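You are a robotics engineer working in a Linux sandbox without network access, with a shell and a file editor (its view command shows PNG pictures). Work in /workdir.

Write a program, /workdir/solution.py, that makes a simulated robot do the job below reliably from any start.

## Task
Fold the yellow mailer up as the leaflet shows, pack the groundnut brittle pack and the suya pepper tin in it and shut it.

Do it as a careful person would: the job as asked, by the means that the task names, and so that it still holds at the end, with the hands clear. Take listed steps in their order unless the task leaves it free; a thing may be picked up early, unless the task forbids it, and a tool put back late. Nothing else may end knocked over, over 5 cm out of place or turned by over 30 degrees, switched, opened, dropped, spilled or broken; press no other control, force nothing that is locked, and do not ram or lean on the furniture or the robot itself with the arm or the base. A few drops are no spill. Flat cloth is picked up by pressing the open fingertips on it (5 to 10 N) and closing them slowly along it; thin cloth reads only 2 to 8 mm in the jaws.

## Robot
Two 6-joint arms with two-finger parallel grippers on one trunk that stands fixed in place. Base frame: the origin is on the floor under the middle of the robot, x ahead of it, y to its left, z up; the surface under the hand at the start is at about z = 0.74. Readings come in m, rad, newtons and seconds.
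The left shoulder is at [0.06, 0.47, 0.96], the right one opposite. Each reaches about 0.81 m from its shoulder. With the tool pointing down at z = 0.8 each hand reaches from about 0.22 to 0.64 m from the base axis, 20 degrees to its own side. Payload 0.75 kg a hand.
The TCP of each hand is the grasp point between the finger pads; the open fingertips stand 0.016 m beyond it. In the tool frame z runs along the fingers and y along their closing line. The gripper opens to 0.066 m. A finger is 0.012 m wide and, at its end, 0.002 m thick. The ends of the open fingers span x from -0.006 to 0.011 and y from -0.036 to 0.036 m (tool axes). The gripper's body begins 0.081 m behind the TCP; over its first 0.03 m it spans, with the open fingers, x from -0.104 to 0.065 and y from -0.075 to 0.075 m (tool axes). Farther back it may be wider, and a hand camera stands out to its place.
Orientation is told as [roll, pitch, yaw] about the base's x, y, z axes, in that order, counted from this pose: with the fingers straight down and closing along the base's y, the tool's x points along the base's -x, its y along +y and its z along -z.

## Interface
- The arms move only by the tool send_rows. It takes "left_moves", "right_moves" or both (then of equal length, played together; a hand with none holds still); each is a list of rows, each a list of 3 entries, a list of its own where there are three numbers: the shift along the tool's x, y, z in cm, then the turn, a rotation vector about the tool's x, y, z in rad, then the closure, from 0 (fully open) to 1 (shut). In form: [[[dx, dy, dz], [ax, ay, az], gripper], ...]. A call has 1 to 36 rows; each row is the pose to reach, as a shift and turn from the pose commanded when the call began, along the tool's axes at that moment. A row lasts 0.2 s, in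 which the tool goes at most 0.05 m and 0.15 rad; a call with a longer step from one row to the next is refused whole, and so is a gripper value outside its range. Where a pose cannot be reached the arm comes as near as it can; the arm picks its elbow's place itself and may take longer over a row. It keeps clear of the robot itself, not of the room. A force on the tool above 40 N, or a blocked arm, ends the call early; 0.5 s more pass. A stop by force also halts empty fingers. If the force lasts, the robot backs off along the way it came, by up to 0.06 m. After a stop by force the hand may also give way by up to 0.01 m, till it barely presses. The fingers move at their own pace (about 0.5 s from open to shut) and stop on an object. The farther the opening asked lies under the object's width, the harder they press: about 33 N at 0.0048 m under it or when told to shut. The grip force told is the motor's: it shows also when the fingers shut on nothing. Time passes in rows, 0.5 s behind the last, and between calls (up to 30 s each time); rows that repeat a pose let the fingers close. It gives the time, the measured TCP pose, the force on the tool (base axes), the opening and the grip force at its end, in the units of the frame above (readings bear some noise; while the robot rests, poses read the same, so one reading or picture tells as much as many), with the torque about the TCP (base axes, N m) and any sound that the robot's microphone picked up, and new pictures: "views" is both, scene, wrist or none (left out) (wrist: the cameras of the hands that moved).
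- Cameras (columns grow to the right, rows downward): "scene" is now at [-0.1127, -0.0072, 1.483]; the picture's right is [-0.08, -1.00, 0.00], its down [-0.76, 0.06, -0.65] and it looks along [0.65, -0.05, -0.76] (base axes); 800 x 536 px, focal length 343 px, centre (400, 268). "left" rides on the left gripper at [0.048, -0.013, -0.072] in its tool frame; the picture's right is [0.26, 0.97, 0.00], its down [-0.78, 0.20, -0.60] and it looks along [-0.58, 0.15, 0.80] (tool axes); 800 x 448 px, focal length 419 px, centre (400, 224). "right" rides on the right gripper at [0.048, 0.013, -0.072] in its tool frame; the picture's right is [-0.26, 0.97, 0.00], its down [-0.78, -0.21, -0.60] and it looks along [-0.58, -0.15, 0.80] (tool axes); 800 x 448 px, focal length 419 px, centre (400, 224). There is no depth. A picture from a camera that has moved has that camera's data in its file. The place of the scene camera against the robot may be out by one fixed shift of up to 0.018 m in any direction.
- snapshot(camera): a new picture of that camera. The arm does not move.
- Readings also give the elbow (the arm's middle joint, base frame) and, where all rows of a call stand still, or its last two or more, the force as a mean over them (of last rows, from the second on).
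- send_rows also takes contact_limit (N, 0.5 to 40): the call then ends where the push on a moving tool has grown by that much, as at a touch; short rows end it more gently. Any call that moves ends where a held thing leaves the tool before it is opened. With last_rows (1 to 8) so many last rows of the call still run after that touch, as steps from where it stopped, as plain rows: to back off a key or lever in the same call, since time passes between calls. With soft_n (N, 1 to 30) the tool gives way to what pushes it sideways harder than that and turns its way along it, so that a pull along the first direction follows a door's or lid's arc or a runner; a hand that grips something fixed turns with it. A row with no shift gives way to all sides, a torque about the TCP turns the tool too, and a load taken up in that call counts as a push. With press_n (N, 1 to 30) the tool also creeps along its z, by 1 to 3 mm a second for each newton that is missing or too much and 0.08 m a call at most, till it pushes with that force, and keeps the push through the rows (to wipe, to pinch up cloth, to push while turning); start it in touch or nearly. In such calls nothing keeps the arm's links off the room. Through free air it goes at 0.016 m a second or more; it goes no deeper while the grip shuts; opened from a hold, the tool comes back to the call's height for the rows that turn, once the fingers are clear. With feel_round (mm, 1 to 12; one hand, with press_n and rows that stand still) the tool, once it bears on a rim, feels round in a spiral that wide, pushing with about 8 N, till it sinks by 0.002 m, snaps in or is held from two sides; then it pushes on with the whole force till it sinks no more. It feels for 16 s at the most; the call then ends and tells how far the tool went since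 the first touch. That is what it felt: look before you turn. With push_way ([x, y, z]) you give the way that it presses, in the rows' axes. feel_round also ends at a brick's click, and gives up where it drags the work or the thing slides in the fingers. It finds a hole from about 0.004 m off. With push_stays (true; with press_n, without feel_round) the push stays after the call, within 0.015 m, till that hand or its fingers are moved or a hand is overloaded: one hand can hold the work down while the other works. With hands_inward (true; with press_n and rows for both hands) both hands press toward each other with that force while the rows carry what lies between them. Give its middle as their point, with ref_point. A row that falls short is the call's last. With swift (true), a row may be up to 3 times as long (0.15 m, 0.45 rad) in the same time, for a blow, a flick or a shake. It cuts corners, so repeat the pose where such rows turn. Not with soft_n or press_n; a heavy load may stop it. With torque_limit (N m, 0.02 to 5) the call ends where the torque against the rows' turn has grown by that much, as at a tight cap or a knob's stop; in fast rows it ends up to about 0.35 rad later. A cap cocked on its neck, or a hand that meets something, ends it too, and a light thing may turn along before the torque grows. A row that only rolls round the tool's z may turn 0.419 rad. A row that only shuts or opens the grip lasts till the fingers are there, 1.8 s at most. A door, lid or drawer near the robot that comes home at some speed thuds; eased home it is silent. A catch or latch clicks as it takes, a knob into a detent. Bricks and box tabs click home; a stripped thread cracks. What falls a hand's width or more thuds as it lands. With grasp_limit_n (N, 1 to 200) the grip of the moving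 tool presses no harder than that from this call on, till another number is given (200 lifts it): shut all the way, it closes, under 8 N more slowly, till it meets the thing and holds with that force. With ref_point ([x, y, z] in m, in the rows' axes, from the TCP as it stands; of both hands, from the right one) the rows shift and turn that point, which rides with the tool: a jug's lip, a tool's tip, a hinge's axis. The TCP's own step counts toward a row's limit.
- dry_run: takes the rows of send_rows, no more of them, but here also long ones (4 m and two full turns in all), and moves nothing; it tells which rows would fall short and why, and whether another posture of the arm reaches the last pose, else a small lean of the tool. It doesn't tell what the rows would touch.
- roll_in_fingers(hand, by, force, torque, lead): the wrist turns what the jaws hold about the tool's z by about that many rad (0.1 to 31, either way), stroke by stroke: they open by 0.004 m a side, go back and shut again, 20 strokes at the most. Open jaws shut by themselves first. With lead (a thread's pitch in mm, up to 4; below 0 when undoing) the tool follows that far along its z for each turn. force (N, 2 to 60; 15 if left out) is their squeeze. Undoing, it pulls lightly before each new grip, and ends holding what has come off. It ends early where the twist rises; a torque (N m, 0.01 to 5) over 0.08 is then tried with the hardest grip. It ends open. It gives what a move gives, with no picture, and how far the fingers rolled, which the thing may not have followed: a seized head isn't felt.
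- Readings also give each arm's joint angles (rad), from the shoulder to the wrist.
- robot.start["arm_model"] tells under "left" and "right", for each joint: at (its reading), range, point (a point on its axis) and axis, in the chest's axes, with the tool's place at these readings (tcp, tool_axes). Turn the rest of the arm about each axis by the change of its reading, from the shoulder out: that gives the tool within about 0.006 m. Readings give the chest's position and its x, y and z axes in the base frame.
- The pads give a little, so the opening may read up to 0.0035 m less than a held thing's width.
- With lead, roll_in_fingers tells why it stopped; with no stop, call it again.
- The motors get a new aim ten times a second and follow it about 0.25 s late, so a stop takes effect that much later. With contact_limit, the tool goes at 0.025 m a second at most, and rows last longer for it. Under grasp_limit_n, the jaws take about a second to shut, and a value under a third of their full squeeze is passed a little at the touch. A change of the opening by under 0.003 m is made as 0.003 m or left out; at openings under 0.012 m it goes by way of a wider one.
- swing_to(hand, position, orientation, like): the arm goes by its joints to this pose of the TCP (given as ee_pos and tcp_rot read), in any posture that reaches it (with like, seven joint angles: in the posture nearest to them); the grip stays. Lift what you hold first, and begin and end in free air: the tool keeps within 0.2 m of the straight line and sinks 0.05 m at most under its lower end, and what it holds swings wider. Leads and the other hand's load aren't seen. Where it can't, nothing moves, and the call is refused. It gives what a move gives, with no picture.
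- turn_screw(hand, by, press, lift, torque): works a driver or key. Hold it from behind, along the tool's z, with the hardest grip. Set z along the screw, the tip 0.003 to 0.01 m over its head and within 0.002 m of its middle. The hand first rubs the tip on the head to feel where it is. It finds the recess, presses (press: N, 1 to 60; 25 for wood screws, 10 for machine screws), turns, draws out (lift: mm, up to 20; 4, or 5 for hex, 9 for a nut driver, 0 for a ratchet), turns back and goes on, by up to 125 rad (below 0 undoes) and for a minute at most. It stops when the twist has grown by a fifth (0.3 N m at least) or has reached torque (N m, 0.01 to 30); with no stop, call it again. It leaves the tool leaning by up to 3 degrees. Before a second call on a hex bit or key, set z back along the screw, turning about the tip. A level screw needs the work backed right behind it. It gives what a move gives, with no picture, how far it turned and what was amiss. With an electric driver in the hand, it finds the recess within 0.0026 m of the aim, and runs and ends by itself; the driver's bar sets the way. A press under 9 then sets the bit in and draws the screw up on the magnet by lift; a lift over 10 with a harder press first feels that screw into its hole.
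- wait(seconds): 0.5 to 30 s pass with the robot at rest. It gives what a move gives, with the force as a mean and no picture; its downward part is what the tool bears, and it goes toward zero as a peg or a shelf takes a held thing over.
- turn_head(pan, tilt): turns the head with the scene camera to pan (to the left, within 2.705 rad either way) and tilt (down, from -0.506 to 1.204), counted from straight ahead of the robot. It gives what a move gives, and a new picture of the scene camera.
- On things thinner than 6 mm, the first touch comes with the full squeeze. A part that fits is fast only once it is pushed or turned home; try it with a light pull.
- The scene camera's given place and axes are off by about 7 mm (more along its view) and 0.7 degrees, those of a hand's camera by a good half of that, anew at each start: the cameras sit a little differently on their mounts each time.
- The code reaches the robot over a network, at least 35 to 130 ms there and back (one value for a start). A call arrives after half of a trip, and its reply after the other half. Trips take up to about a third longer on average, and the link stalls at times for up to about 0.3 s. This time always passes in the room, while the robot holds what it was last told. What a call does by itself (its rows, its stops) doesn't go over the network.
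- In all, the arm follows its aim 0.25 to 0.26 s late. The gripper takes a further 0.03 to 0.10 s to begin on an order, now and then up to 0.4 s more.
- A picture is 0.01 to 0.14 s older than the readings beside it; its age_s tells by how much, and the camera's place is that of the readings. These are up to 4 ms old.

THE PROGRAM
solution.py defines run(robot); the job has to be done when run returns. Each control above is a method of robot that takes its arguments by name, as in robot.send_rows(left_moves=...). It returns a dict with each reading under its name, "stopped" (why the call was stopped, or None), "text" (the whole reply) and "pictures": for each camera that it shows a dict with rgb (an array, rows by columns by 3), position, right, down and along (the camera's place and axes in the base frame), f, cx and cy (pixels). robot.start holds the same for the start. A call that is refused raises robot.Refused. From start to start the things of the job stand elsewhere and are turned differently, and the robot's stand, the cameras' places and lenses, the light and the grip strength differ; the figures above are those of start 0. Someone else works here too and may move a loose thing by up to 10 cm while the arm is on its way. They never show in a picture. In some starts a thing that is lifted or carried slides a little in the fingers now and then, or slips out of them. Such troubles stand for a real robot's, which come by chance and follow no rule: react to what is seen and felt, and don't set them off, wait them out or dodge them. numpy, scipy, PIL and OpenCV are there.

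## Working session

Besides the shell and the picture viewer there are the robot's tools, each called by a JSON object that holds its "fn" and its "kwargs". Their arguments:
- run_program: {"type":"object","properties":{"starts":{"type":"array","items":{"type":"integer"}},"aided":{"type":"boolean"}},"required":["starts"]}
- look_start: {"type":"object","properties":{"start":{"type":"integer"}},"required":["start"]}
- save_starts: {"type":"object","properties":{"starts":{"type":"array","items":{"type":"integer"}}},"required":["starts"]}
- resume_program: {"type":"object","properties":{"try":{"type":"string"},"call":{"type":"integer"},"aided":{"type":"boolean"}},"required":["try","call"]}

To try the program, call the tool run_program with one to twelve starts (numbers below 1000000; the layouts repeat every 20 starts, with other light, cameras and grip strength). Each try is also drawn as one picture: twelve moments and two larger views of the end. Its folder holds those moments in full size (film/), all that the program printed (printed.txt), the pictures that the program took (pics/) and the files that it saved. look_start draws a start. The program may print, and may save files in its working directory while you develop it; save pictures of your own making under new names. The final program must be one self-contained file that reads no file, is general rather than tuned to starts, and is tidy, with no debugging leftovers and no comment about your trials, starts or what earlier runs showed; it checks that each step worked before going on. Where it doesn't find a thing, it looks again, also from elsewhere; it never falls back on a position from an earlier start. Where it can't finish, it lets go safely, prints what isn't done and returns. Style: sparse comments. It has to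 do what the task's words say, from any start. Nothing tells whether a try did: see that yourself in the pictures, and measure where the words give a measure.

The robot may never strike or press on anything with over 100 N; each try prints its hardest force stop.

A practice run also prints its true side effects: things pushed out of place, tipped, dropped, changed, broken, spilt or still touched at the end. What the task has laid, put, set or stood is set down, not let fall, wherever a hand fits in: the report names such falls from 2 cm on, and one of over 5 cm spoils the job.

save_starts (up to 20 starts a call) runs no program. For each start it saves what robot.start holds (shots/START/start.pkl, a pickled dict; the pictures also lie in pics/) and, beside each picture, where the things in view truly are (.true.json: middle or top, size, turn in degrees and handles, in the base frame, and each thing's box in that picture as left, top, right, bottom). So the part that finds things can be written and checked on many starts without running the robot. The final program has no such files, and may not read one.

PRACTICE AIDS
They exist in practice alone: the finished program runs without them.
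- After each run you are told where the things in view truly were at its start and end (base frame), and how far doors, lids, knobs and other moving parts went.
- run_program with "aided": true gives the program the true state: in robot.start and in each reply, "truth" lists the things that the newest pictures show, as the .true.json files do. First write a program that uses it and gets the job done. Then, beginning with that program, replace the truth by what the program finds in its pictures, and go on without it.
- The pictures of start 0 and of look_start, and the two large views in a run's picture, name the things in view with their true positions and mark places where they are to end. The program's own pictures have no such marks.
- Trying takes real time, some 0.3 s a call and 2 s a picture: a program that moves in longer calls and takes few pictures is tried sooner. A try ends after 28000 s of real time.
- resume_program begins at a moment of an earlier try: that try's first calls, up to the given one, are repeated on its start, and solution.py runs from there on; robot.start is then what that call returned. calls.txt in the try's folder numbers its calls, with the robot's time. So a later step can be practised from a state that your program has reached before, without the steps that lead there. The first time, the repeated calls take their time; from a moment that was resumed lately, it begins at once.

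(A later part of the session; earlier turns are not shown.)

```bash
cd /workdir && cat src/c_task.py src/d_fold.py | head -c 29500
```

```text
# ---------------------------------------------------------------- finding things and keeping track of them

SURVEY = ((-20, 200, 860, -60, 0, 0), (60, 170, 840, -110, 20, 10), (-30, 150, 830, -20, 20, -10), (110, 150, 850, -150, 15, 15),
          (0, 130, 820, -80, 40, 0), (-50, 140, 850, 15, 5, 0), (20, 120, 810, -125, 30, -10))


class Watcher(Rig):
    """Knows where the mailer lies and how far each crease is folded."""

    def __init__(self, robot):
        super().__init__(robot)
        self.head = np.zeros(6)
        self.box = self.goal = None
        self.cameras = "scene"
        self.angles = dict.fromkeys(NAMES[1:], 0.0)

    def frame(self, arm):
        """Makers of points, directions and tool orientations in the mailer's axes, with x toward the arm's own side."""
        def way(*v):
            return self.box.R @ (np.hstack(v) * [-arm.side, 1, 1])

        def at(*p):
            return self.box.origin + way(*p)

        def hand(outward, lidward, camera):
            z = -way(tan(outward), tan(lidward), 1)
            return axes(z, np.cross(z, way(cos(camera), sin(camera), 0)))

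        return at, way, hand

    def rest(self, *arms, views="none"):
        for arm in arms or self.arms:
            arm.finger = 0
        self.move({arm: [To(*arm.rest_pose, arm.grip * arm.holds, 0 * Z)] for arm in arms or self.arms}, step=45, swivel=8.5, views=views)

    def withdraw(self):
        """Lets go of the card and takes both hands away, from wherever they are."""
        for arm in sorted(self.arms, key=lambda a: -a.aim[0][2]):
            if not arm.holds:
                with suppress(Stopped):
                    self.go(arm, To(load=0 * Z), To(grip=min(arm.grip, 0.6)), step=15, rest=3)
            p, R = arm.aim
            back = p - R[:, 2] * np.clip(930 - p[2], 0, 50)
            with suppress(Stopped):
                self.go(arm, To(back, load=0 * Z), To(vec(*back[:2], max(back[2], 890))), step=15,
                        **({} if arm.holds else {"grasp_limit_n": 200}))
            arm.finger = 0
            self.swing(arm, *arm.rest_pose)

    def scene(self):
        """The scene camera's view: the picture of the last move if that is still unused, or a new one."""
        picture = self.pictures.pop("scene", None) or self.robot.snapshot(camera="scene")["pictures"]["scene"]
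        view = View(picture)
        view.R, view.t = shifted((view.R, view.t), self.head)
        return view

    def hand_view(self, arm):
        picture = self.pictures.pop(arm.name, None) or self.robot.snapshot(camera=arm.name)["pictures"][arm.name]
        return View(picture, arm.camera(arm.joints), 3)

    def look(self, unsure=None, *guesses):
        """Finds the mailer anew, and the unsure creases' angles between their bounds. Gives how far it has moved."""
        views = [self.scene()] + [self.hand_view(arm) for arm in self.arms if arm.name in self.pictures]
        before, found = self.box, find_mailer(views, self.box, (self.angles, *guesses), unsure or {})
        LOG.looked(self, found, views, unsure or {})  #DBG
        if not found:
            raise Stopped("the mailer is not to be made out")
        self.box, self.angles = found
        return np.linalg.norm(self.box.points(BASE) - before.points(BASE), axis=1).max()

    def confirm(self):
        """Looks once more just before a touch, as the mailer may have been moved meanwhile."""
        if self.look() > 15:
            raise Stopped("the mailer has been moved")

    def look_again(self, unsure, *guesses):
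        """Looks with the hands at rest, and if that fails, with their cameras too."""
        for pose in (None, SURVEY[0], SURVEY[3]):
            with suppress(Stopped):
                if pose:
                    self.move({arm: [To(*self.viewpoint(arm, self.box, pose, 130))] for arm in self.arms}, step=40, views="both")
                return self.look(unsure, *guesses)
        raise Failed("the mailer is not to be made out")

    def until(self, done, unsure, step, *args, tries=4):
        """Does a step that works on the unsure creases, and does it over till the pictures show that it has worked."""
        for _ in range(tries):
            if done():
                return
            before = dict(self.angles)
            try:
                step(*args)
                self.rest(views=self.cameras)
            except Stopped as reason:
                LOG("STOPPED", reason)  #DBG
                self.withdraw()
                self.rest(views=self.cameras)
            if unsure is not None:
                self.look_again(unsure, *[before] * bool(unsure))
        if not done():
            raise Failed("it did not work in %d tries" % tries)

    def viewpoint(self, arm, place, pose, higher=0):
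        x, y, z, yaw, inward, forward = pose
        middle = place.at(0, 40, 0)
        return (vec(0.5 * (middle[0] + 350) + x, 0.5 * middle[1] + arm.side * y, z + higher),
                turn(X, -arm.side * inward) @ turn(Y, -forward) @ turn(Z, arm.side * yaw) @ DOWN)

    def find_blank(self):
        for pan, tilt in ((0.0, 0.95), (0.3, 0.85), (-0.3, 0.85)):
            self.take(self.robot.turn_head(pan=pan, tilt=tilt))
            overview = self.scene()
            score, place = search_blank(overview)
            LOG("blank", score, place.values)  #DBG
            if score > 0.6:
                return overview, place
        raise Failed("no flat blank is to be seen")

    def survey(self):
        """Finds the blank, and by it how the arms and the cameras truly stand."""
        for arm in self.arms:
            self.swing(arm, *arm.rest_pose)
        overview, place = self.find_blank()
        for _ in range(3):
            taken = {arm: [] for arm in self.arms}
            for pose in SURVEY:
                self.move({arm: [To(*self.viewpoint(arm, place, pose))] for arm in self.arms}, step=35, swivel=8, rest=1, views="wrist")
                for arm in self.arms:
                    taken[arm].append((arm.joints, self.pictures.pop(arm.name)))
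            self.rest()
            before, (overview, place) = place, self.find_blank()
            if np.abs(place.values - before.values).max() < 7:
                self.box = calibrate_arms(taken, place)
                reported = overview.R, overview.t
                fit_blank(overview, self.box, (16, 12, 8, 5, 3, 2))
                self.head = difference((overview.R, overview.t), reported)
                LOG.surveyed(self)  #DBG
                return
        raise Failed("the blank does not lie still")


# ---------------------------------------------------------------- folding the tray

BLANK_PLACE = vec(354, 0, -90)
TRAY_PLACE = vec(362, 0, -90)


class Hinge:
    """A crease that lies on the table: a point of it, and the way that its panel lies from it when flat."""

    def __init__(self, point, out):
        self.point, self.out = vec(*point, CARD / 2), out

    def radial(self, angle):
        return self.out * cos(angle) + Z * sin(angle)

    def normal(self, angle):
        return self.radial(angle + 90)

    def at(self, angle, radius, behind=CARD / 2):
        return self.point + radius * self.radial(angle) - behind * self.normal(angle)


class Folder(Watcher):
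    """The steps from the flat blank to the open tray."""

    def __init__(self, robot):
        super().__init__(robot)
        self.rolled = set()

    def choose_place(self):
        """The best place to work at that keeps the blank clear of the leaflet."""
        distances = leaflet_distances(self.scene())
        rim = edge_samples(BLANK, 8.0)[0]
        rim = np.c_[rim, np.zeros(len(rim))]

        def cost(place):
            return np.sum(((place.values - BLANK_PLACE) / [6, 20, 5]) ** 2) + max(0, 15 - distances(place.points(rim)).min())

        places = (Place(*(BLANK_PLACE + [x, y, yaw])) for x in (-8, -4, 0) for y in range(-60, 61, 10) for yaw in range(-8, 9, 2))
        return min(places, key=cost)

    def lies_at(self, goal, slack=1.0):
        return (np.abs(self.box.values - goal.values) < slack * vec(7, 12, 3)).all()

    def slide(self, goal):
        """Both hands press on the flat blank and slide it toward the goal."""
        start = self.box
        change = (goal.values - start.values) * [1.12, 1.12, 1.2]
        change /= max(1, abs(change[2]) / 40, np.linalg.norm(change[:2]) / 190)
        places = [Place(*(start.values + f * change)) for f in np.linspace(0, 1, 7)]
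        tracks = {}
        for arm in self.arms:
            def cost(track):
                reach = np.linalg.norm((track - arm.points[0])[:, :2], axis=1).max()
                return max(reach, 480) + 4 * max(0, 275 - track[:, 0].min())

            spots = ((131, 0), (122, 90), (122, -90), (112, 185)) if self.angles["front wall"] < 10 else ((185, 0), (185, 30))
            track = min((np.array([place.at(-arm.side * x, y, 4.5) for place in places]) for x, y in spots), key=cost)
            tracks[arm] = [(p, arm.slanted(p)) for p in track]
        self.move({arm: [To(track[0][0] + 60 * Z, track[0][1], 1.0), To(track[0][0] + 8 * Z)] for arm, track in tracks.items()},
                  step=40, swivel=8, views="scene")
        self.confirm()
        self.move({arm: [To(track[0][0]), To(load=-10 * Z)] for arm, track in tracks.items()}, step=6)
        paths = {}
        for arm, track in tracks.items():
            pull = 3 * unit(track[-1][0] - track[0][0] + 1e-3) * min(1, np.linalg.norm(track[-1][0] - track[0][0]) / 15)
            paths[arm] = [To(load=pull - 10 * Z)] + [To(*pose) for pose in track[1:]]
        self.move(paths, step=10, rest=2)
        self.box = Place(*(start.values + change / 1.15))
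        self.move({arm: [To(load=0 * Z), To(arm.aim[0] + 30 * Z)] for arm in self.arms}, step=20)

    def straighten(self, slack=1.8):
        """Brings the mailer to its place of work, as long as both side flaps lie flat."""
        if max(self.angles[arm.name + " outer wall"] for arm in self.arms) < 10:
            self.until(lambda: self.lies_at(self.goal, slack), {}, self.slide, self.goal, tries=8)

    def place_blank(self):
        self.goal = self.choose_place()
        LOG("goal", self.goal.values)  #DBG
        self.straighten(1.0)

    def pin(self, arm, x, y, force, lean, via=(30, 0, 125)):
        """Holds the mailer down on the table with the shut fingertips."""
        at, way, hand = self.frame(arm)
        arm.finger = 0
        self.go(arm, To(at(x, y, 12) + way(via), hand(*lean), 1.0), step=40, swivel=8, views="both")
        self.confirm()
        self.go(arm, To(at(x, y, 12)), step=35)
        self.go(arm, To(at(x, y, 4.5)), To(load=-force * Z), step=6)

    def unpin(self, arm):
        p, R = arm.aim
        self.go(arm, To(load=0 * Z), To(p + 15 * Z), To(p - 130 * R[:, 2]), step=30)

    def pinch_card(self, *arms):
        self.move({arm: [To(grip=1.0)] for arm in arms}, rest=3)
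        if not all(0.8 < arm.width < 6 for arm in arms):
            raise Stopped("the card is not in the fingers")

    def catch_edge(self, arm, x, y):
        """Sets the outer finger against a flat panel's edge, so that a quick lift takes the edge along by friction."""
        at, way, hand = self.frame(arm)
        arm.choose_finger(hand(10, 0, -90), way(X))
        over = [To(at(x + 7, y, 120), hand(10, 0, -90), 0.0, 0 * Z)] if arm.aim[0][2] > TABLE + 60 else []
        self.go(arm, *over, To(at(x + 7, y, 8), hand(10, 0, -90)), step=35, swivel=8)
        self.go(arm, To(at(x + 7, y, 0)), To(load=-3 * Z), To(at(x, y, 0)), To(load=way(-6, 0, -3)), step=4, rest=1)

    def pry_front_ear(self, arm):
        at, way, _ = self.frame(arm)
        hinge, name = Hinge((95, -86), X), arm.name + " front ear"
        for _ in range(4):
            self.catch_edge(arm, 148.8, -86)
            self.go(arm, *[To(at(hinge.at(a, 53.8)), load=-6 * way(hinge.radial(a))) for a in (20, 40)], step=48)
            self.go(arm, To(load=0 * Z), To(at(hinge.at(40, 64))), To(at(159, -86, 35)), step=15, views="both")
            self.look({name: (-3, 36)})
            if self.angles[name] > 9:
                return
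        raise Stopped("the ear does not come up")

    def raise_front_wall(self, arm, other):
        """The wall's crease is too stiff to be pried, so a finger goes in under its ear and lifts it from below."""
        self.straighten()
        at, way, _ = self.frame(arm)
        hinge, back = Hinge((0, -59), -Y), vec(sin(58) * cos(16), sin(58) * sin(16), cos(58))
        tool = lambda a: axes(-way(back), -arm.side * way(hinge.normal(a)))
        under = lambda a, x: at(hinge.at(a, 50) + x * X)
        push = lambda a, up, inward: way(up * hinge.normal(a) - inward * X)
        self.pin(other, -10, -35, 20, (32, 17, 180))
        if self.angles["front wall"] < 22:
            if self.angles[arm.name + " front ear"] < 9:
                self.pry_front_ear(arm)
            arm.finger = arm.side
            self.go(arm, To(at(162, -90, 35), tool(0), 0.0), To(at(160, -90, 6)))
            self.go(arm, To(at(140, -97, 5)), To(at(104, -108, 5)), step=10)
            self.go(arm, To(at(96, -109, 4.5), load=push(0, 4, 5)), To(at(88, -109, 7), load=push(0, 7, 8)),
                    To(under(15, 84), tool(15), load=push(15, 7, 4)), step=5, rest=1)
            self.angles["front wall"], steps = 45, (30, 45, 60, 75, 90)
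            self.move({arm: [To(under(a, 82), tool(a), load=push(a, 4, 2)) for a in steps],
                       other: [To(load=way(0, -3 * sin(a), -20)) for a in steps]}, step=9, rest=1)
            self.go(arm, To(under(70, 82), tool(70), load=0 * Z), To(under(50, 82), tool(50)), To(under(33, 86), tool(40)),
                    To(under(28, 100) + 30 * way(back)), To(under(28, 175) + 10 * Z), step=18)
        arm.finger, wall = arm.side, self.angles["front wall"]
        on_ear = lambda x, behind: at(hinge.at(wall, 42, behind) + x * X)
        self.go(arm, To(on_ear(172, -45), tool(wall), 0.0), To(on_ear(134, -28)), swivel=8)
        self.go(arm, To(on_ear(132, 10), load=push(wall, -1, 0)), step=10, rest=2)
        self.go(arm, To(on_ear(136, -25), load=0 * Z), To(on_ear(170, -60)))
        self.angles.update({"front wall": wall - 10, arm.name + " front ear": 5})
        self.unpin(other)

    def crease_front_wall(self, arm, other):
        """Folds the wall far over and holds it there, so that it springs back no farther than upright."""
        self.straighten()
        at, way, hand = self.frame(arm)
        hinge = Hinge((24, -59), -Y)
        self.pin(other, -15, 74, 15, (36, 8, 180), via=(40, -10, 100))
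        wall = min(self.angles["front wall"], 80)
        before = at(hinge.at(wall, 64, 16) - 8 * Y)
        self.go(arm, To(vec(*before[:2], TABLE + 120), hand(12, 5, -90), 1.0), To(before), step=30, swivel=8)
        self.angles.update({"front wall": 90, "left front ear": -10, "right front ear": -10})
        course = ((wall, 64, 16, 1), (max(wall, 60), 57, 13, 3), (85, 49, 8, 4), (105, 50, 5, 6), (125, 52, 4, 6), (140, 52, 3, 6), (152, 52, 2, 7))
        self.move({arm: [To(at(hinge.at(a, r, behind)), hand(15, -15, -90) if a > 90 else None, load=force * way(hinge.normal(a)))
                         for a, r, behind, force in course],
                   other: [To(load=way(0, -4 * sin(a), -15)) for a, *_ in course]}, step=6, rest=2)
        self.wait(20)
        LOG.snap(self)  #DBG
        self.go(arm, *[To(at(hinge.at(a, 54, 6)), load=0 * Z) for a in (135, 110, 90, 70)],
                To(at(hinge.at(70, 104))), step=18)
        self.unpin(other)

    def near_and_far(self):
        """The arms, the one that reaches the back wall better first."""
        return sorted(self.arms, key=lambda arm: np.linalg.norm(self.box.at(0, 90, 0) - arm.points[1]))

    def front_wall(self):
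        arm, other = self.arms[::-1] if self.box.values[2] > -91 else self.arms
        ear = arm.name + " front ear"
        self.until(lambda: self.angles["front wall"] > 22 and self.angles[ear] < 11, {"front wall": (0, 70), ear: (-15, 60)},
                   self.raise_front_wall, arm, other, tries=5)
        unsure = {"front wall": (22, 112), ear: (-45, 10), other.name + " front ear": (-45, 5)}
        self.until(lambda: self.angles["front wall"] > 81, unsure, self.crease_front_wall, *self.near_and_far()[::-1], tries=3)

    def clamp_front_wall(self, arm):
        """Straddles the front wall, presses its foot on the table and grips it upright."""
        at, way, hand = self.frame(arm)
        R = hand(20, -2, 180)
        top = lambda: at(35, -59 - 45 * cos(self.angles["front wall"]), 45)
        self.go(arm, To(top() - 70 * R[:, 2] + 20 * Z, R, 0.45), step=40, swivel=8, views="both")
        self.confirm()
        self.go(arm, To(top() - 15 * R[:, 2]), step=35)
        self.go(arm, To(at(42, -60, 25)), To(at(35, -59.5, 10), grip=0.86), step=12, rest=2)
        self.go(arm, To(at(35, -59.5, 4.5)), To(load=-18 * Z), To(grip=1.0), step=6, rest=2)

    def crease_front_ear(self, arm, seconds):
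        """One finger leads the ear round, and both then press it flat against the wall."""
        at, way, hand = self.frame(arm)
        arm.choose_finger(hand(20, 0, 180), way(Y))
        start = min(-38, self.angles[arm.name + " front ear"] - 28)
        x, y = 95 + 47 * cos(start), -59 + 47 * sin(start)
        self.go(arm, To(at(x + 28, y, 110), hand(20, 0, 180), 0.21), To(at(x, y, 25)), step=35, swivel=8)
        self.angles[arm.name + " front ear"] = 90
        self.go(arm, To(at(132, -86, 25)), To(at(130, -62, 25)), To(at(120, -35, 25)), To(at(98, -18, 25), load=way(-X)), To(at(72, -24, 25)),
                To(at(62, -36, 25), load=-1.5 * way(Y)), step=12, rest=1)
        self.go(arm, To(at(62, -53, 25), grip=0.85, load=0 * Z), step=12, rest=4)
        self.wait(seconds)
        self.go(arm, To(at(62, -36, 25), grip=0.21), To(at(75, -22, 25)), To(at(100, -18, 25)), To(at(118, -22, 25)),
                To(at(150, -22, 110)), step=18)

    def crease_back_ear(self, arm, seconds):
        """Pries the ear up and folds it flat onto the back wall, which still lies on the table."""
        at, way, hand = self.frame(arm)
        hinge = Hinge((95, 86), X)
        self.catch_edge(arm, 148.8, 86)
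        self.angles[arm.name + " back ear"] = 90
        self.go(arm, *[To(at(hinge.at(a, 53.8)), load=-6 * way(hinge.radial(a))) for a in (20, 40)],
                To(at(hinge.at(58, 45)), hand(16, 0, -90), load=-3 * way(X)),
                To(at(hinge.at(80, 39)), hand(22, 0, -90), load=1.5 * way(hinge.normal(80))), step=48, swivel=8.5)
        self.go(arm, *[To(at(hinge.at(a, 36)), load=2 * way(hinge.normal(a))) for a in (105, 130, 150, 168)], step=12, rest=3)
        self.wait(seconds)
        self.go(arm, *[To(at(hinge.at(a, 37)), load=0 * Z) for a in (150, 125, 100, 75)],
                To(at(hinge.at(72, 40) + [20, 0, 100])), step=18)

    def crease_ears(self, arm, other):
        self.straighten()
        self.clamp_front_wall(other)
        for name, crease in ((arm.name + " front ear", self.crease_front_ear), (arm.name + " back ear", self.crease_back_ear)):
            if self.angles[name] < 82:
                crease(arm, 15 * (self.angles[name] > 60))
        p, R = other.aim
        self.go(other, To(load=0 * Z), To(grip=0.6), step=10, rest=2)
        self.go(other, To(p + 6 * Z), To(p - 130 * R[:, 2]))

    def ears(self):
        for arm, other in ((self.right, self.left), (self.left, self.right)):
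            ears = {arm.name + " front ear": (-45, 120), arm.name + " back ear": (0, 120)}
            self.until(lambda: min(self.angles[ear] for ear in ears) >= 82, {**ears, "front wall": (70, 105)},
                       self.crease_ears, arm, other, tries=5)

    def raise_back_wall(self, arm):
        """Takes the wall up by its ear, in several grasps, and stays there pressing the mailer on the table."""
        at, way, hand = self.frame(arm)
        spot = lambda a: at(Hinge((95, 59), Y).at(a, 33, -36))
        for grasp in range(6):
            start = self.angles["back wall"]
            lean = next(a for a in np.arange(min(61 - start, 18), -40, -1) if arm.fits(spot(start) + 35 * Z, hand(0, a, 90)))
            tool = lambda a: hand(0, lean + start - a, 90)
            end = next((a for a in np.arange(94, start + 40, -1) if a - start < lean + 52 and arm.fits(spot(a), tool(a))), start + 40)
            last = end == 94
            if not grasp:
                self.go(arm, To(spot(start) + way(25, -10, 85), hand(12, lean - 10, 90), 0.6), step=35, swivel=8)
            self.go(arm, To(spot(start) + 35 * Z, tool(start), 0.6, 0 * Z), To(spot(start)), step=25, swivel=8)
            self.pinch_card(arm)
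            self.go(arm, *[To(spot(a), tool(a), load=3 * unit(spot(a + 1) - spot(a)) - 3 * Z) for a in np.linspace(start, end, 5)[1:]],
                    step=8, swivel=4, rest=1)
            if last:
                self.angles["back wall"] = 92
                return self.go(arm, To(load=-18 * Z), step=8, rest=1)
            self.wait(15 * (grasp > 1))
            sprung = 0.53 * end - 8
            self.go(arm, *[To(spot(a), tool(a), load=0 * Z) for a in np.linspace(end, sprung + 3, 3)[1:]], step=12)
            self.go(arm, To(grip=0.6), rest=2)
            self.go(arm, To(spot(sprung) + 40 * Z), views="scene")
            self.angles["back wall"] = sprung
            self.look({"back wall": (sprung - 25, sprung + 20)})
        raise Stopped("the back wall does not stay up")

    def nod(self, arm, degrees, force):
        """Turns the hand that holds the back wall about that wall's crease."""
        (p, R), pivot, Q = arm.aim, self.box.at(0, 59, CARD / 2), turn(self.box.R @ X, degrees)
        self.go(arm, To(pivot + Q @ (p - pivot), Q @ R, load=-force * Z), step=10, rest=1)

    def bend_lid_back(self, arm):
        """Upright, the lid and its wings would stand in the way of the side walls."""
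        at, way, hand = self.frame(arm)
        spot = lambda a, before=1.5: at(30, 57 + 158 * sin(a) - before * cos(a), 66 + 158 * cos(a) + before * sin(a))
        self.go(arm, To(spot(0, 40) + 60 * way(X), hand(15, -42, 90), 1.0, 0 * Z), To(spot(0, 25)), step=35, swivel=8)
        self.go(arm, *[To(spot(a), load=2.5 * unit(spot(a + 1) - spot(a))) for a in np.linspace(0, 32, 4)], step=14, rest=2)
        self.go(arm, To(spot(10), load=0 * Z), To(spot(0, 35)), To(spot(0, 40) + 120 * way(X)), step=30)
        self.angles["lid"] = -14

    def scoop_side(self, arm, holder):
        """The holder lifts the mailer a little, so that a finger goes in under the side flap and stands it against the ears."""
        at, way, hand = self.frame(arm)
        hinge, (p, R), load = Hinge((98.2, 0), X), holder.aim, holder.load
        arm.choose_finger(hand(56, 0, -90), way(X))
        self.go(arm, To(at(275, 10, 90), hand(56, 0, -90), 0.0), To(at(252, 20, 7)), step=30, swivel=8)
        self.go(holder, To(load=0 * Z), To(p + 13 * Z, turn(np.cross(way(X), Z), 3) @ R), step=10, rest=2)
        LOG.snap(self)  #DBG
        self.go(arm, To(at(212, 20, 7)), To(at(hinge.at(12, 114, 0) + 20 * Y)), step=12)
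        self.go(holder, To(p, R), To(load=load), step=8, rest=1)
        LOG.snap(self)  #DBG
        self.go(arm, To(at(hinge.at(25, 110, 0) + 10 * Y)), To(at(hinge.at(45, 106, 0))), To(at(hinge.at(65, 106, 0)), hand(45, 0, -90)),
                To(at(108, 0, 110)), To(at(88, 0, 112), load=-3 * way(X)), To(at(72, 0, 106), load=way(-4, 0, -2)), step=15, rest=1)
        LOG.snap(self)  #DBG
        self.go(arm, To(at(90, 0, 112), load=0 * Z), To(at(148, 0, 100)), To(at(185, 0, 85)), To(at(250, 0, 80)), views="both")
        self.angles.update({arm.name + " outer wall": 42, arm.name + " wall top": 10})

    def raise_side(self, arm, holder):
        name = arm.name + " outer wall"
        LOG.mark(self, "flap_" + arm.name)  #DBG
        for _ in range(4):
            if self.angles[name] > 22:
                return
            self.scoop_side(arm, holder)
            self.look({name: (0, 70), arm.name + " wall top": (0, 25)})
        raise Stopped("the side flap does not stay up")

    def roll_side(self, arm, holder=None):
        """The inner finger rolls the flap over the ears and down, which leaves the jaws astride the new wall."""
        at, way, hand = self.frame(arm)
        spot, push = lambda x, z: at(x, -5, z), lambda x, z: way(x, 0, z)
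        arm.choose_finger(hand(45, 0, -90), -way(X))
        self.go(arm, To(spot(250, 110), hand(45, 0, -90), 0.09), To(spot(228, 70)), step=30, swivel=8)
        self.go(arm, To(spot(178, 60)), To(spot(150, 72)), To(spot(125, 82)), To(spot(100, 85), load=push(-3, 0)), step=15, rest=1)
        self.go(arm, To(spot(88, 85), load=push(-7, -2)), To(spot(82, 80), load=push(-7, -6)), step=10, rest=1)
        self.go(arm, To(spot(83, 72), load=push(-3, -14)), step=8)
        if holder:
            self.nod(holder, -4.5, 5)
        self.go(arm, To(spot(82, 61), load=push(0, -15)), step=8, rest=2)
        self.wait(20)
        LOG.snap(self)  #DBG
        self.go(arm, To(spot(72, 57), hand(26, -11, -90), load=push(-3, -8)), To(spot(60, 49), hand(11, -24, -90), load=push(-1, -5)),
                To(spot(59, 36), hand(3, -28, -90), 0.2, push(0, -2)), To(spot(66, 24), hand(0, -28, -90), 0.4, push(0, -1)),
                To(spot(76, 12), grip=0.55, load=0 * Z), step=9, rest=2)
        self.angles.update({arm.name + " outer wall": 90, arm.name + " wall top": 82, arm.name + " inner wall": 97})

    def seat_tabs(self, arm, heard, holder=None):
        """Pinches the rolled wall, so that its tabs stand over the slots, and strokes it down till they click."""
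        at, _, hand = self.frame(arm)
        R = hand(0, -28, -90)
        arm.finger = 0
        LOG.mark(self, arm.name)  #DBG
        if arm.aim[0][2] > TABLE + 60:
            self.go(arm, To(at(92, -5, 17) - 110 * R[:, 2], R, 0.4), To(at(92, -5, 17)), swivel=8)
        for force in (6, 7, 8, 10, 12):
            if self.clicks > heard:
                break
            self.go(arm, To(at(93, -5, 17), grip=1.0), step=30, rest=5)
            LOG.side(arm, 'pinch')  #DBG
            self.go(arm, To(), rest=3, grasp_limit_n=5)
            self.go(arm, To(at(94, -5, 13), load=-force * Z), step=4, rest=2)
            LOG.side(arm, 'stroke')  #DBG
            self.go(arm, To(at(94, -5, 18), grip=0.68, load=0 * Z), step=8, rest=2, grasp_limit_n=200)
        if self.clicks > heard:
            self.rolled.add(arm)
        if holder:
            self.go(holder, To(load=0 * Z), To(grip=0.6), step=12, rest=2)
            self.go(holder, To(holder.aim[0] - 110 * holder.aim[1][:, 2]), step=30)
        self.go(arm, To(at(94, -5, 18) - 20 * R[:, 2], grip=0.55), To(at(94, -5, 18) - 95 * R[:, 2]), step=20)

    def first_side(self, arm, other):
        heard = self.clicks
        self.straighten()
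        self.pin(arm, 38, 24, 20, (20, -24, 90), via=(40, -50, 125))
        self.raise_back_wall(other)
        self.unpin(arm)
        if self.angles["lid"] > -8:
            self.rest(arm)
            self.bend_lid_back(arm)
        self.rest(arm, views="scene")
        self.look({"back wall": (80, 102), "lid": (-30, 6)})
        self.raise_side(arm, other)
        self.roll_side(arm, other)
        self.seat_tabs(arm, heard, other)

    def second_side(self, arm, other):
        heard = self.clicks
        self.grip_side(other)
        self.go(other, To(load=-16 * Z), step=8)
        self.raise_side(arm, other)
        self.roll_side(arm)
        self.seat_tabs(arm, heard, other)

    def roll_in(self, arm, other, step):
        def attempt():
            if self.angles[arm.name + " outer wall"] > 80:
                self.seat_tabs(arm, self.clicks)
            else:
                step(arm, other)
            if arm in self.rolled:
                unsure.clear()
                self.angles.update(dict.fromkeys(("front wall", "back wall", arm.name + " front ear", arm.name + " back ear"), 90))

        unsure = {"back wall": (0, 100), "lid": (-30, 6), arm.name + " outer wall": (0, 93), arm.name + " wall top": (0, 95),
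                  arm.name + " inner wall": (0, 110)}
        self.until(lambda: arm in self.rolled, unsure, attempt, tries=3)

    def back_and_side(self):
        self.roll_in(*self.near_and_far()[::-1], self.first_side)

    def other_side(self):
        self.place_tray()
        self.roll_in(*sorted(self.arms, key=lambda arm: arm in self.rolled), self.second_side)

    def grip_side(self, arm):
        at, _, hand = self.frame(arm)
        arm.finger = 0
        self.go(arm, To(at(94, -8, 115), hand(2, -22, -90), 0.5), step=35, swivel=8, views="both")
        self.confirm()
        self.go(arm, To(at(94, -8, 48)), step=20)
        self.go(arm, To(grip=1.0), rest=3)
        if not 4 < arm.width < 16:
            raise Stopped("the side wall is not in the fingers")

    def shift_tray(self, arm, goal):
        """Takes the tray by a finished side wall and slides it."""
        at, _, hand = self.frame(arm)
        self.grip_side(arm)
        self.box = goal
        self.go(arm, To(at(94, -8, 49), hand(2, -22, -90)), step=10, rest=2)
        self.go(arm, To(grip=0.5), rest=2)
        self.go(arm, To(at(94, -8, 115)))

    def place_tray(self):
        goal = Place(*TRAY_PLACE)
        self.until(lambda: self.lies_at(goal, 1.4), {}, self.shift_tray, max(self.arms, key=lambda arm: arm in self.rolled), goal)
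```

```bash
cd /workdir && cat src/c_task.py src/d_fold.py | tail -c +29501
```

```text
(no output)
```

```bash
cd /workdir && cat src/e_pack.py src/f_run.py
```

```text
# ---------------------------------------------------------------- packing and shutting

LID_HINGE = vec(0, 60, 66.4)
PARKING = vec(400, 455)
PACKING_LEAN = (-12, 0)


def lid_axes(angle):
    """For a panel that is bent so far from upright toward the front: the way it lies from its crease, and its inward normal."""
    return vec(0, -sin(angle), cos(angle)), vec(0, -cos(angle), -sin(angle))


def on_tuck(lid, tuck, radius, behind=0.0):
    along, inward = lid_axes(lid + tuck)
    return LID_HINGE + 114.5 * lid_axes(lid)[0] + radius * along - behind * inward


def grasp_point(spot, R):
    """Where the fingertips are when they hold a good that stands at the spot."""
    return spot + max(11, 7 + OPEN_WIDTH / 2 * abs(R[2, 1])) * Z + 5 * R[:, 2]


class Packer(Folder):
    """The handling of the goods, and the lid."""

    def __init__(self, robot):
        super().__init__(robot)
        self.goods = [Good("the suya pepper tin", [(27 * cos(a), 27 * sin(a)) for a in range(0, 360, 15)], 12, 29),
                      Good("the groundnut brittle pack", [(42.5, 22.5), (-42.5, 22.5), (-42.5, -22.5), (42.5, -22.5)], 6, 34)]

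    def views_of_table(self):
        """The scene camera's view, and then, as long as more are asked for, the hand cameras' from here and there."""
        yield self.scene()
        for x, y, heading in ((400, 380, 135), (430, 250, 135), (380, 200, 80), (430, 330, 200)):
            self.move({arm: [To(vec(x, arm.side * y, 990), arm.oriented(heading, -10, 0))] for arm in self.arms}, step=40, views="both")
            yield from [self.scene()] + [self.hand_view(arm) for arm in self.arms]

    def locate(self, good):
        """Looks for the good where it was last, and else all over the table."""
        for view in self.views_of_table():
            for rough in filter(None, (good.place, good.find(view))):
                place, share = good.fit(view, rough)
                LOG.found(good, share, place)  #DBG
                if share > 0.3:
                    good.place = place
                    return place
        raise Failed(good.name + " is not to be seen")

    def choose_grasp(self, good, leans):
        """The heading and the leans that let the arm reach the good most easily."""
        arm = good.arm
        out = good.place.origin - arm.points[1]
        azimuth = arm.side * np.degrees(np.arctan2(out[1], out[0]))
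        headings = np.arange(0, 360, 20) if good.round else (arm.side * good.place.values[2] + vec(0, 180) + 45) % 360 - 45

        def cost(grasp):
            heading, along, across = grasp
            reach = arm.reach(good.place.origin, arm.oriented(*grasp))
            twisted = not max(azimuth + 25, -40) < heading < min(azimuth + 335, 310)
            return max(reach, 525) + 0.7 * abs(along) + 1.5 * abs(across) + 0.01 * abs(heading - 60) + 1000 * twisted

        return min(((heading, *lean) for heading in headings for lean in leans), key=cost)

    def take_up(self, good, leans):
        arm = good.arm
        heading, *lean = self.choose_grasp(good, leans)
        R = arm.oriented(heading, *lean)
        inside = np.abs(self.box.local(good.place.origin)[:2] / [100, 60]).max() < 1
        aside = (0 if inside else 30) * unit(R[:, 0] * [1, 1, 0])
        self.go(arm, To(good.place.at(0, 0, 120) + aside - 40 * R[:, 2] * [1, 1, 0], R, 0.0), step=40, swivel=8)
        self.go(arm, To(good.place.at(0, 0, 11) + aside - 55 * R[:, 2]), rest=1, views="wrist")
        place, share = good.fit(self.hand_view(arm), good.place, 15)
        LOG.found(good, share, place)  #DBG
        if share < 0.25 or np.linalg.norm(place.origin - good.place.origin) > 25:
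            raise Stopped(good.name + " has been moved")
        good.grasp = heading + arm.side * (place.values[2] - good.place.values[2]), *lean
        R = arm.oriented(*good.grasp)
        p = grasp_point(place.at(0, 0, CARD * inside), R)
        self.go(arm, To(p - 36 * R[:, 2], R), To(p), step=14, rest=1)
        self.go(arm, To(grip=1.0), step=50, rest=6, grasp_limit_n=good.squeeze)
        if abs(arm.width + 2.5 - good.width) > 5:
            self.go(arm, To(grip=0.0), rest=4)
            raise Stopped(good.name + " is not rightly in the fingers")

    def set_down(self, good, spot, heading, height):
        """Carries the good at this height to the spot, turning it on the way, and lets go once it stands there."""
        arm, (start, R) = good.arm, good.arm.aim
        over = vec(*start[:2], max(start[2], TABLE + height))
        end = grasp_point(spot, arm.oriented(heading, *good.grasp[1:]))
        path = [To(over + f * (vec(*end[:2], TABLE + height) - over), arm.oriented(good.grasp[0] + f * (heading - good.grasp[0]), *good.grasp[1:]))
                for f in np.linspace(0, 1, 4)]
        self.go(arm, To(start + 12 * Z), *path, To(end + 10 * Z), step=22, swivel=7)
        if not arm.holds:
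            raise Stopped(good.name + " has slipped")
        self.go(arm, To(end), To(load=-2 * Z), step=4, rest=1)
        good.place = Place(*spot[:2], arm.side * heading)
        self.go(arm, To(grip=max(0.0, 1 - (good.width + 10) / OPEN_WIDTH), load=0 * Z), step=12, rest=4)
        self.go(arm, To(end - 105 * arm.aim[1][:, 2]))

    def park(self, good):
        if not good.arm.holds:
            self.take_up(good, [(along, across) for along in (0, -12, 12, -24, 24, -33, 33) for across in (0, -8, 8, -15, 15)])
        self.set_down(good, vec(*PARKING * [1, good.arm.side], TABLE), np.clip(good.grasp[0], 70, 280), 22)

    def is_parked(self, good):
        if good.arm.holds:
            return False
        x, y, _ = self.locate(good).values
        return 330 < x < 480 and 410 < good.arm.side * y < 500

    def handle(self, good, done, step):
        self.until(lambda: done(good), None, step, good, tries=6)
        self.go(good.arm, To(), grasp_limit_n=200)

    def make_room(self):
        """The folding needs the whole middle of the table, so each hand sets the good on its side out of the way."""
        for good, arm in zip(sorted(self.goods, key=lambda g: -self.locate(g).values[1]), self.arms):
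            good.arm = arm
        for good in self.goods:
            self.handle(good, self.is_parked, self.park)

    def stow(self, good):
        arm = good.arm
        if arm.holds and good.grasp[1:] != PACKING_LEAN:
            return self.park(good)
        if not arm.holds:
            if np.linalg.norm((good.place.origin - arm.points[1])[:2]) > 580:
                return self.park(good)
            self.take_up(good, [PACKING_LEAN])
        self.set_down(good, self.frame(arm)[0](good.bay, 4, CARD), arm.side * (self.box.values[2] + 90), 92)

    def is_stowed(self, good):
        if good.arm.holds:
            return False
        x, y, _ = (self.box.local(self.locate(good).points(good.corners)) * [-good.arm.side, 1, 1]).T
        return -8 < x.min() and x.max() < 84 and -52 < y.min() and y.max() < 64

    def pack(self):
        self.place_tray()
        for good in self.goods:
            self.handle(good, self.is_stowed, self.stow)

    def fold_wings(self):
        """Each hand turns one wing in, and both then bring the lid down till the wings are between the side walls."""
        lid = self.angles["lid"]

        def pose(arm, share, lid, away=0, grip=None, press=0):
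            at, way, _ = self.frame(arm)
            wing = self.angles[arm.name + " lid wing"] * (1 - share) + 92 * share
            along, inward = lid_axes(lid)
            out = X * cos(wing) + inward * sin(wing)
            lean = 12 - max(0, lid) / 7
            back = along * cos(lean) + out * sin(lean)
            return To(at(LID_HINGE + 86.9 * X + 34 * out + 76 * along + away * back),
                      axes(-way(back), np.cross(-way(back), way(out))), grip, -press * way(along))

        def both(*rows, **options):
            self.move({arm: [pose(arm, *row) for row in rows] for arm in self.arms}, **options)

        both((0, lid, 42, 0.45), step=35, swivel=8, views="scene")
        self.confirm()
        both((0, lid, 0), step=18)
        self.pinch_card(*self.arms)
        both(*[(share, lid + share * max(0, -lid), 0, 1.0, 2) for share in np.linspace(0, 1, 7)[1:]], step=10, swivel=5, rest=1)
        both(*[(1, angle, 0, 1.0, 4) for angle in np.linspace(max(lid, 0), 60, 7)[1:]], step=10, swivel=4, rest=1)
        self.wait(15)
        both((0.98, 58, 0, 1.0, 0), (0.96, 56, 0, 0.75, 0), step=10, rest=2)
        self.angles.update({"lid": 35, "left lid wing": 86, "right lid wing": 86})
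        way_out = (0, -20, 3), (32, -20, 9), (48, -10, 60)
        self.move({arm: [To(arm.aim[0] + self.frame(arm)[1](shift)) for shift in way_out] for arm in self.arms}, step=12)

    def back_up(self, arm, spot):
        """The way in to a spot behind the mailer, for the shut fingertips to stand against it there."""
        _, way, hand = self.frame(arm)
        R = hand(52, 35, -70)
        return [To(spot + way(190, 34, 70), R, 1.0, 0 * Z), To(spot + way(0, 19, 0) - 70 * R[:, 2]), To(spot + way(0, 14, 0))]

    def at_flap_end(self, arm, lid, tuck, away=0, grip=None):
        at, way, _ = self.frame(arm)
        return To(at(on_tuck(lid, tuck, np.interp(lid, (50, 65), (38, 47))) + (64 + away) * X), axes(way(-X), np.cross(way(-X), way(lid_axes(lid + tuck)[0]))), grip)

    def fold_tuck(self, arm, other):
        """One hand pinches the tuck flap at its end and bends it square, while the other stands against the lid's foot."""
        at, way, _ = self.frame(arm)
        lid, start = self.angles["lid"], self.angles["tuck flap"]
        along, inward = lid_axes(lid)
        pinch = partial(self.at_flap_end, arm, lid)
        foot = at(LID_HINGE + 15 * X + 12 * along - 5.5 * inward)
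        way_in = self.back_up(other, foot)
        self.move({arm: [pinch(start, 110, 0.45), pinch(start, 45)], other: way_in[:2]}, step=30, swivel=8, views="both")
        self.confirm()
        self.move({arm: [pinch(start, 30)], other: way_in[2:]}, step=20)
        self.move({arm: [pinch(start)], other: [To(foot)]}, step=10)
        self.pinch_card(arm)
        for course, share in ((np.linspace(start, 96, 7)[1:], 1), ((70, 45), 0)):
            self.move({arm: [pinch(tuck) for tuck in course], other: [To(load=share * tuck / 45 * way(inward)) for tuck in course]},
                      step=10, swivel=5, rest=2)
        self.angles["tuck flap"] = 42
        self.move({arm: [pinch(45, 0, 0.6), pinch(45, 45), pinch(45, 110)], other: way_in[::-1]}, step=20)

    def tuck_in(self, arm, other):
        """One open hand spans lid and flap, and guides the flap in behind the front wall while the other backs the mailer."""
        at, way, hand = self.frame(arm)
        lid, sprung = self.angles["lid"], self.angles["tuck flap"]
        arm.choose_finger(hand(22, 0, 0), -way(Y))

        def span(lid, tuck, radius, gap, opening=OPEN_WIDTH, down=1):
            p = on_tuck(lid, tuck, radius, 1.5)
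            rear_gap = lambda a: (LID_HINGE - p - opening * vec(0, cos(a), -sin(a))) @ lid_axes(lid)[1] - 1.5
            lean = min(np.arange(-32, 14.0), key=lambda a: abs(rear_gap(a) - gap))
            push = 2.3 * max(0, tuck - sprung + 3) / radius * lid_axes(lid + tuck)[1]
            return at(p - 22 * X), hand(22, lean, 0), 1 - opening / OPEN_WIDTH, way(push - down * Z)

        def lead(*rows, **options):
            course = [span(*row) for row in rows]
            self.move({arm: [To(*row) for row in course],
                       other: [To(load=-0.6 * max(0, row[3] @ way(Y)) * way(Y)) for row in course]}, step=7, swivel=4, **options)

        way_in = self.back_up(other, at(-22, 66, 52))
        p, R, *_ = span(lid, sprung, 44, 20)
        self.move({arm: [To(p + way(130, 0, 35), R, 0.0), To(p + 25 * Z)], other: way_in[:2]}, step=30, swivel=8, views="both")
        self.confirm()
        self.move({arm: [To(p + 10 * Z)], other: way_in[2:]}, step=20)
        self.go(other, To(at(-22, 66, 52)), step=8, rest=1)
        lead((max(40, lid), sprung + 2, 44, 12), (52, sprung + 8, 44, 8), (53, max(75, sprung + 15), 44, 5), (53, 95, 42, 3, 60),
             (52, 120, 40, 2, 50), rest=2)
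        LOG.snap(self)  #DBG
        lead((60, 116, 39, 0, 50, 3), (70, 112, 38, 0, 50, 6), rest=2)
        LOG.snap(self)  #DBG
        _, behind, above = (arm.pose()[0] - arm.aim[0]) @ self.box.R
        if behind < -9 or above > 9:
            raise Stopped("the flap has not gone in")
        self.go(other, To(load=0 * Z), *way_in[::-1], step=20)
        arm.finger *= -1
        radius = np.linalg.norm((self.box.local(arm.pose()[0]) - LID_HINGE)[1:])
        on_lid = lambda a: at(LID_HINGE + radius * lid_axes(a)[0] - 1.5 * lid_axes(a)[1] - 22 * X)
        self.go(arm, To(on_lid(73), hand(22, -8, 0), 0.0, -6 * Z), To(on_lid(82), hand(22, 2, 0)), To(on_lid(91), hand(22, 8, 0), load=-8 * Z),
                step=6, rest=1)
        LOG.snap(self)  #DBG
        self.hold_shut(arm)

    def hold_shut(self, arm):
        """Keeps the lid pressed down till its creases have settled."""
        self.go(arm, To(load=-14 * Z), step=6, rest=2)
        self.angles.update({"lid": 91, "tuck flap": 89, "left lid wing": 89, "right lid wing": 89})
        self.wait(25)
        LOG.snap(self)  #DBG
        self.go(arm, To(load=0 * Z), To(arm.aim[0] + 70 * Z), step=12)

    def press_lid(self, arm):
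        at, _, hand = self.frame(arm)
        on_lid = lambda a, above=1.5: at(LID_HINGE + 88 * lid_axes(a)[0] - above * lid_axes(a)[1])
        lid = self.angles["lid"]
        self.go(arm, To(on_lid(lid) + 70 * Z, hand(20, 0, 0), 1.0), To(on_lid(lid, 25)), step=30, swivel=8, views="both")
        self.confirm()
        self.go(arm, *[To(on_lid(a), load=-8 * Z) for a in np.linspace(lid, 91, 3)], step=6, rest=1)
        self.hold_shut(arm)

    def lift_lid(self, arm):
        """Takes a lid that has come down with its flap outside by that flap, and lifts it half open."""
        at, way, _ = self.frame(arm)
        lid, tuck = self.angles["lid"], self.angles["tuck flap"]
        self.go(arm, *[self.at_flap_end(arm, lid, tuck, away, 0.68) for away in (110, 70, 35)], step=30, swivel=8)
        self.go(arm, self.at_flap_end(arm, lid, tuck), step=10)
        self.pinch_card(arm)
        self.go(arm, *[self.at_flap_end(arm, a, tuck) for a in np.linspace(lid, 34, 5)[1:]], step=8, swivel=4, rest=2)
        LOG.snap(self)  #DBG
        self.angles["lid"] = 38
        self.go(arm, *[self.at_flap_end(arm, 36, tuck, away, 0.6) for away in (0, 45, 110)], step=20)

    def carry(self, goal):
        """Both hands clamp the mailer by its side walls and slide it toward the goal, never so far that they could slip off."""
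        start, change = self.box, goal.values - self.box.values
        change[0] = np.clip(1.2 * change[0], -58, 58)

        def clamp(out, squeeze=0):
            poses = {arm: self.frame(arm) for arm in self.arms}
            return {arm: To(at(100 + out, -0.25 * change[0], 36 + 0.8 * max(0, out - 20)), hand(58, 0, -90), 1.0, -squeeze * way(X))
                    for arm, (at, way, hand) in poses.items()}

        def both(*rows, **options):
            self.move({arm: [row[arm] for row in rows] for arm in self.arms}, **options)

        both(clamp(110), clamp(22), step=35, swivel=8, views="both")
        self.confirm()
        rows = [clamp(0), clamp(0, 22)]
        for share in np.linspace(0, 1, 5)[1:]:
            self.box = Place(*(start.values + share * change))
            rows.append(clamp(0, 22))
        both(*rows, step=9, rest=2)
        both(clamp(0), clamp(22), clamp(110), step=20)

    def next_for_lid(self):
        lid, tuck = self.angles["lid"], self.angles["tuck flap"]
        wings = min(self.angles[arm.name + " lid wing"] for arm in self.arms)
        if lid > 62 and tuck > 75:
            self.press_lid(self.right)
        elif not self.lies_at(Place(*TRAY_PLACE), 2):
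            self.carry(Place(*TRAY_PLACE))
        elif lid > 54:
            self.lift_lid(self.right)
        elif lid < 26 or wings < 62:
            self.fold_wings()
        elif tuck < 25:
            self.fold_tuck(self.right, self.left)
        else:
            LOG.mark(self, "in")  #DBG
            self.tuck_in(self.right, self.left)

    def shut(self):
        """The head sees the half shut lid edge-on, so from here on the hands rest beside the mailer and look too."""
        self.cameras = "both"
        for arm in self.arms:
            at, _, hand = self.frame(arm)
            arm.rest_pose = at(240, -15, 225), hand(25, 14, 0)
        unsure = {"lid": (-25, 94), "tuck flap": (-5, 115), "left lid wing": (-5, 92), "right lid wing": (-5, 92)}
        self.until(lambda: self.angles["lid"] > 86 and self.angles["tuck flap"] > 75, unsure, self.next_for_lid, tries=14)

    def give_up(self):
        with suppress(Stopped, self.robot.Refused):
            self.withdraw()
            for good in self.goods:
                if good.arm and good.arm.holds:
                    self.park(good)
            self.rest()


def run(robot):
    robot = LOG.prepare(robot)  #DBG
    job = Packer(robot)
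    job = LOG.begin(job)  #DBG
    steps = [("find the blank", job.survey),
             ("make room", job.make_room),
             ("lay the blank straight", job.place_blank),
             ("raise the front wall", job.front_wall),
             ("fold the ears in", job.ears),
             ("raise the back wall and roll one side in", job.back_and_side),
             ("roll the other side in", job.other_side),
             ("pack the goods", job.pack),
             ("fold the lid's wings and flap and shut it", job.shut)]
    for number, (name, step) in enumerate(steps):
        if LOG.skip(job, number): continue  #DBG
        try:
            step()
        except (Failed, Stopped, robot.Refused) as reason:
            LOG("FAILED", name, reason)  #DBG
            job.give_up()
            print("Could not %s: %s. Not done: %s." % (name, reason, "; ".join(name for name, _ in steps[number:])))
            return
    LOG.skip(job, 9)  #DBG
    print("The mailer is folded, packed and shut.")
```

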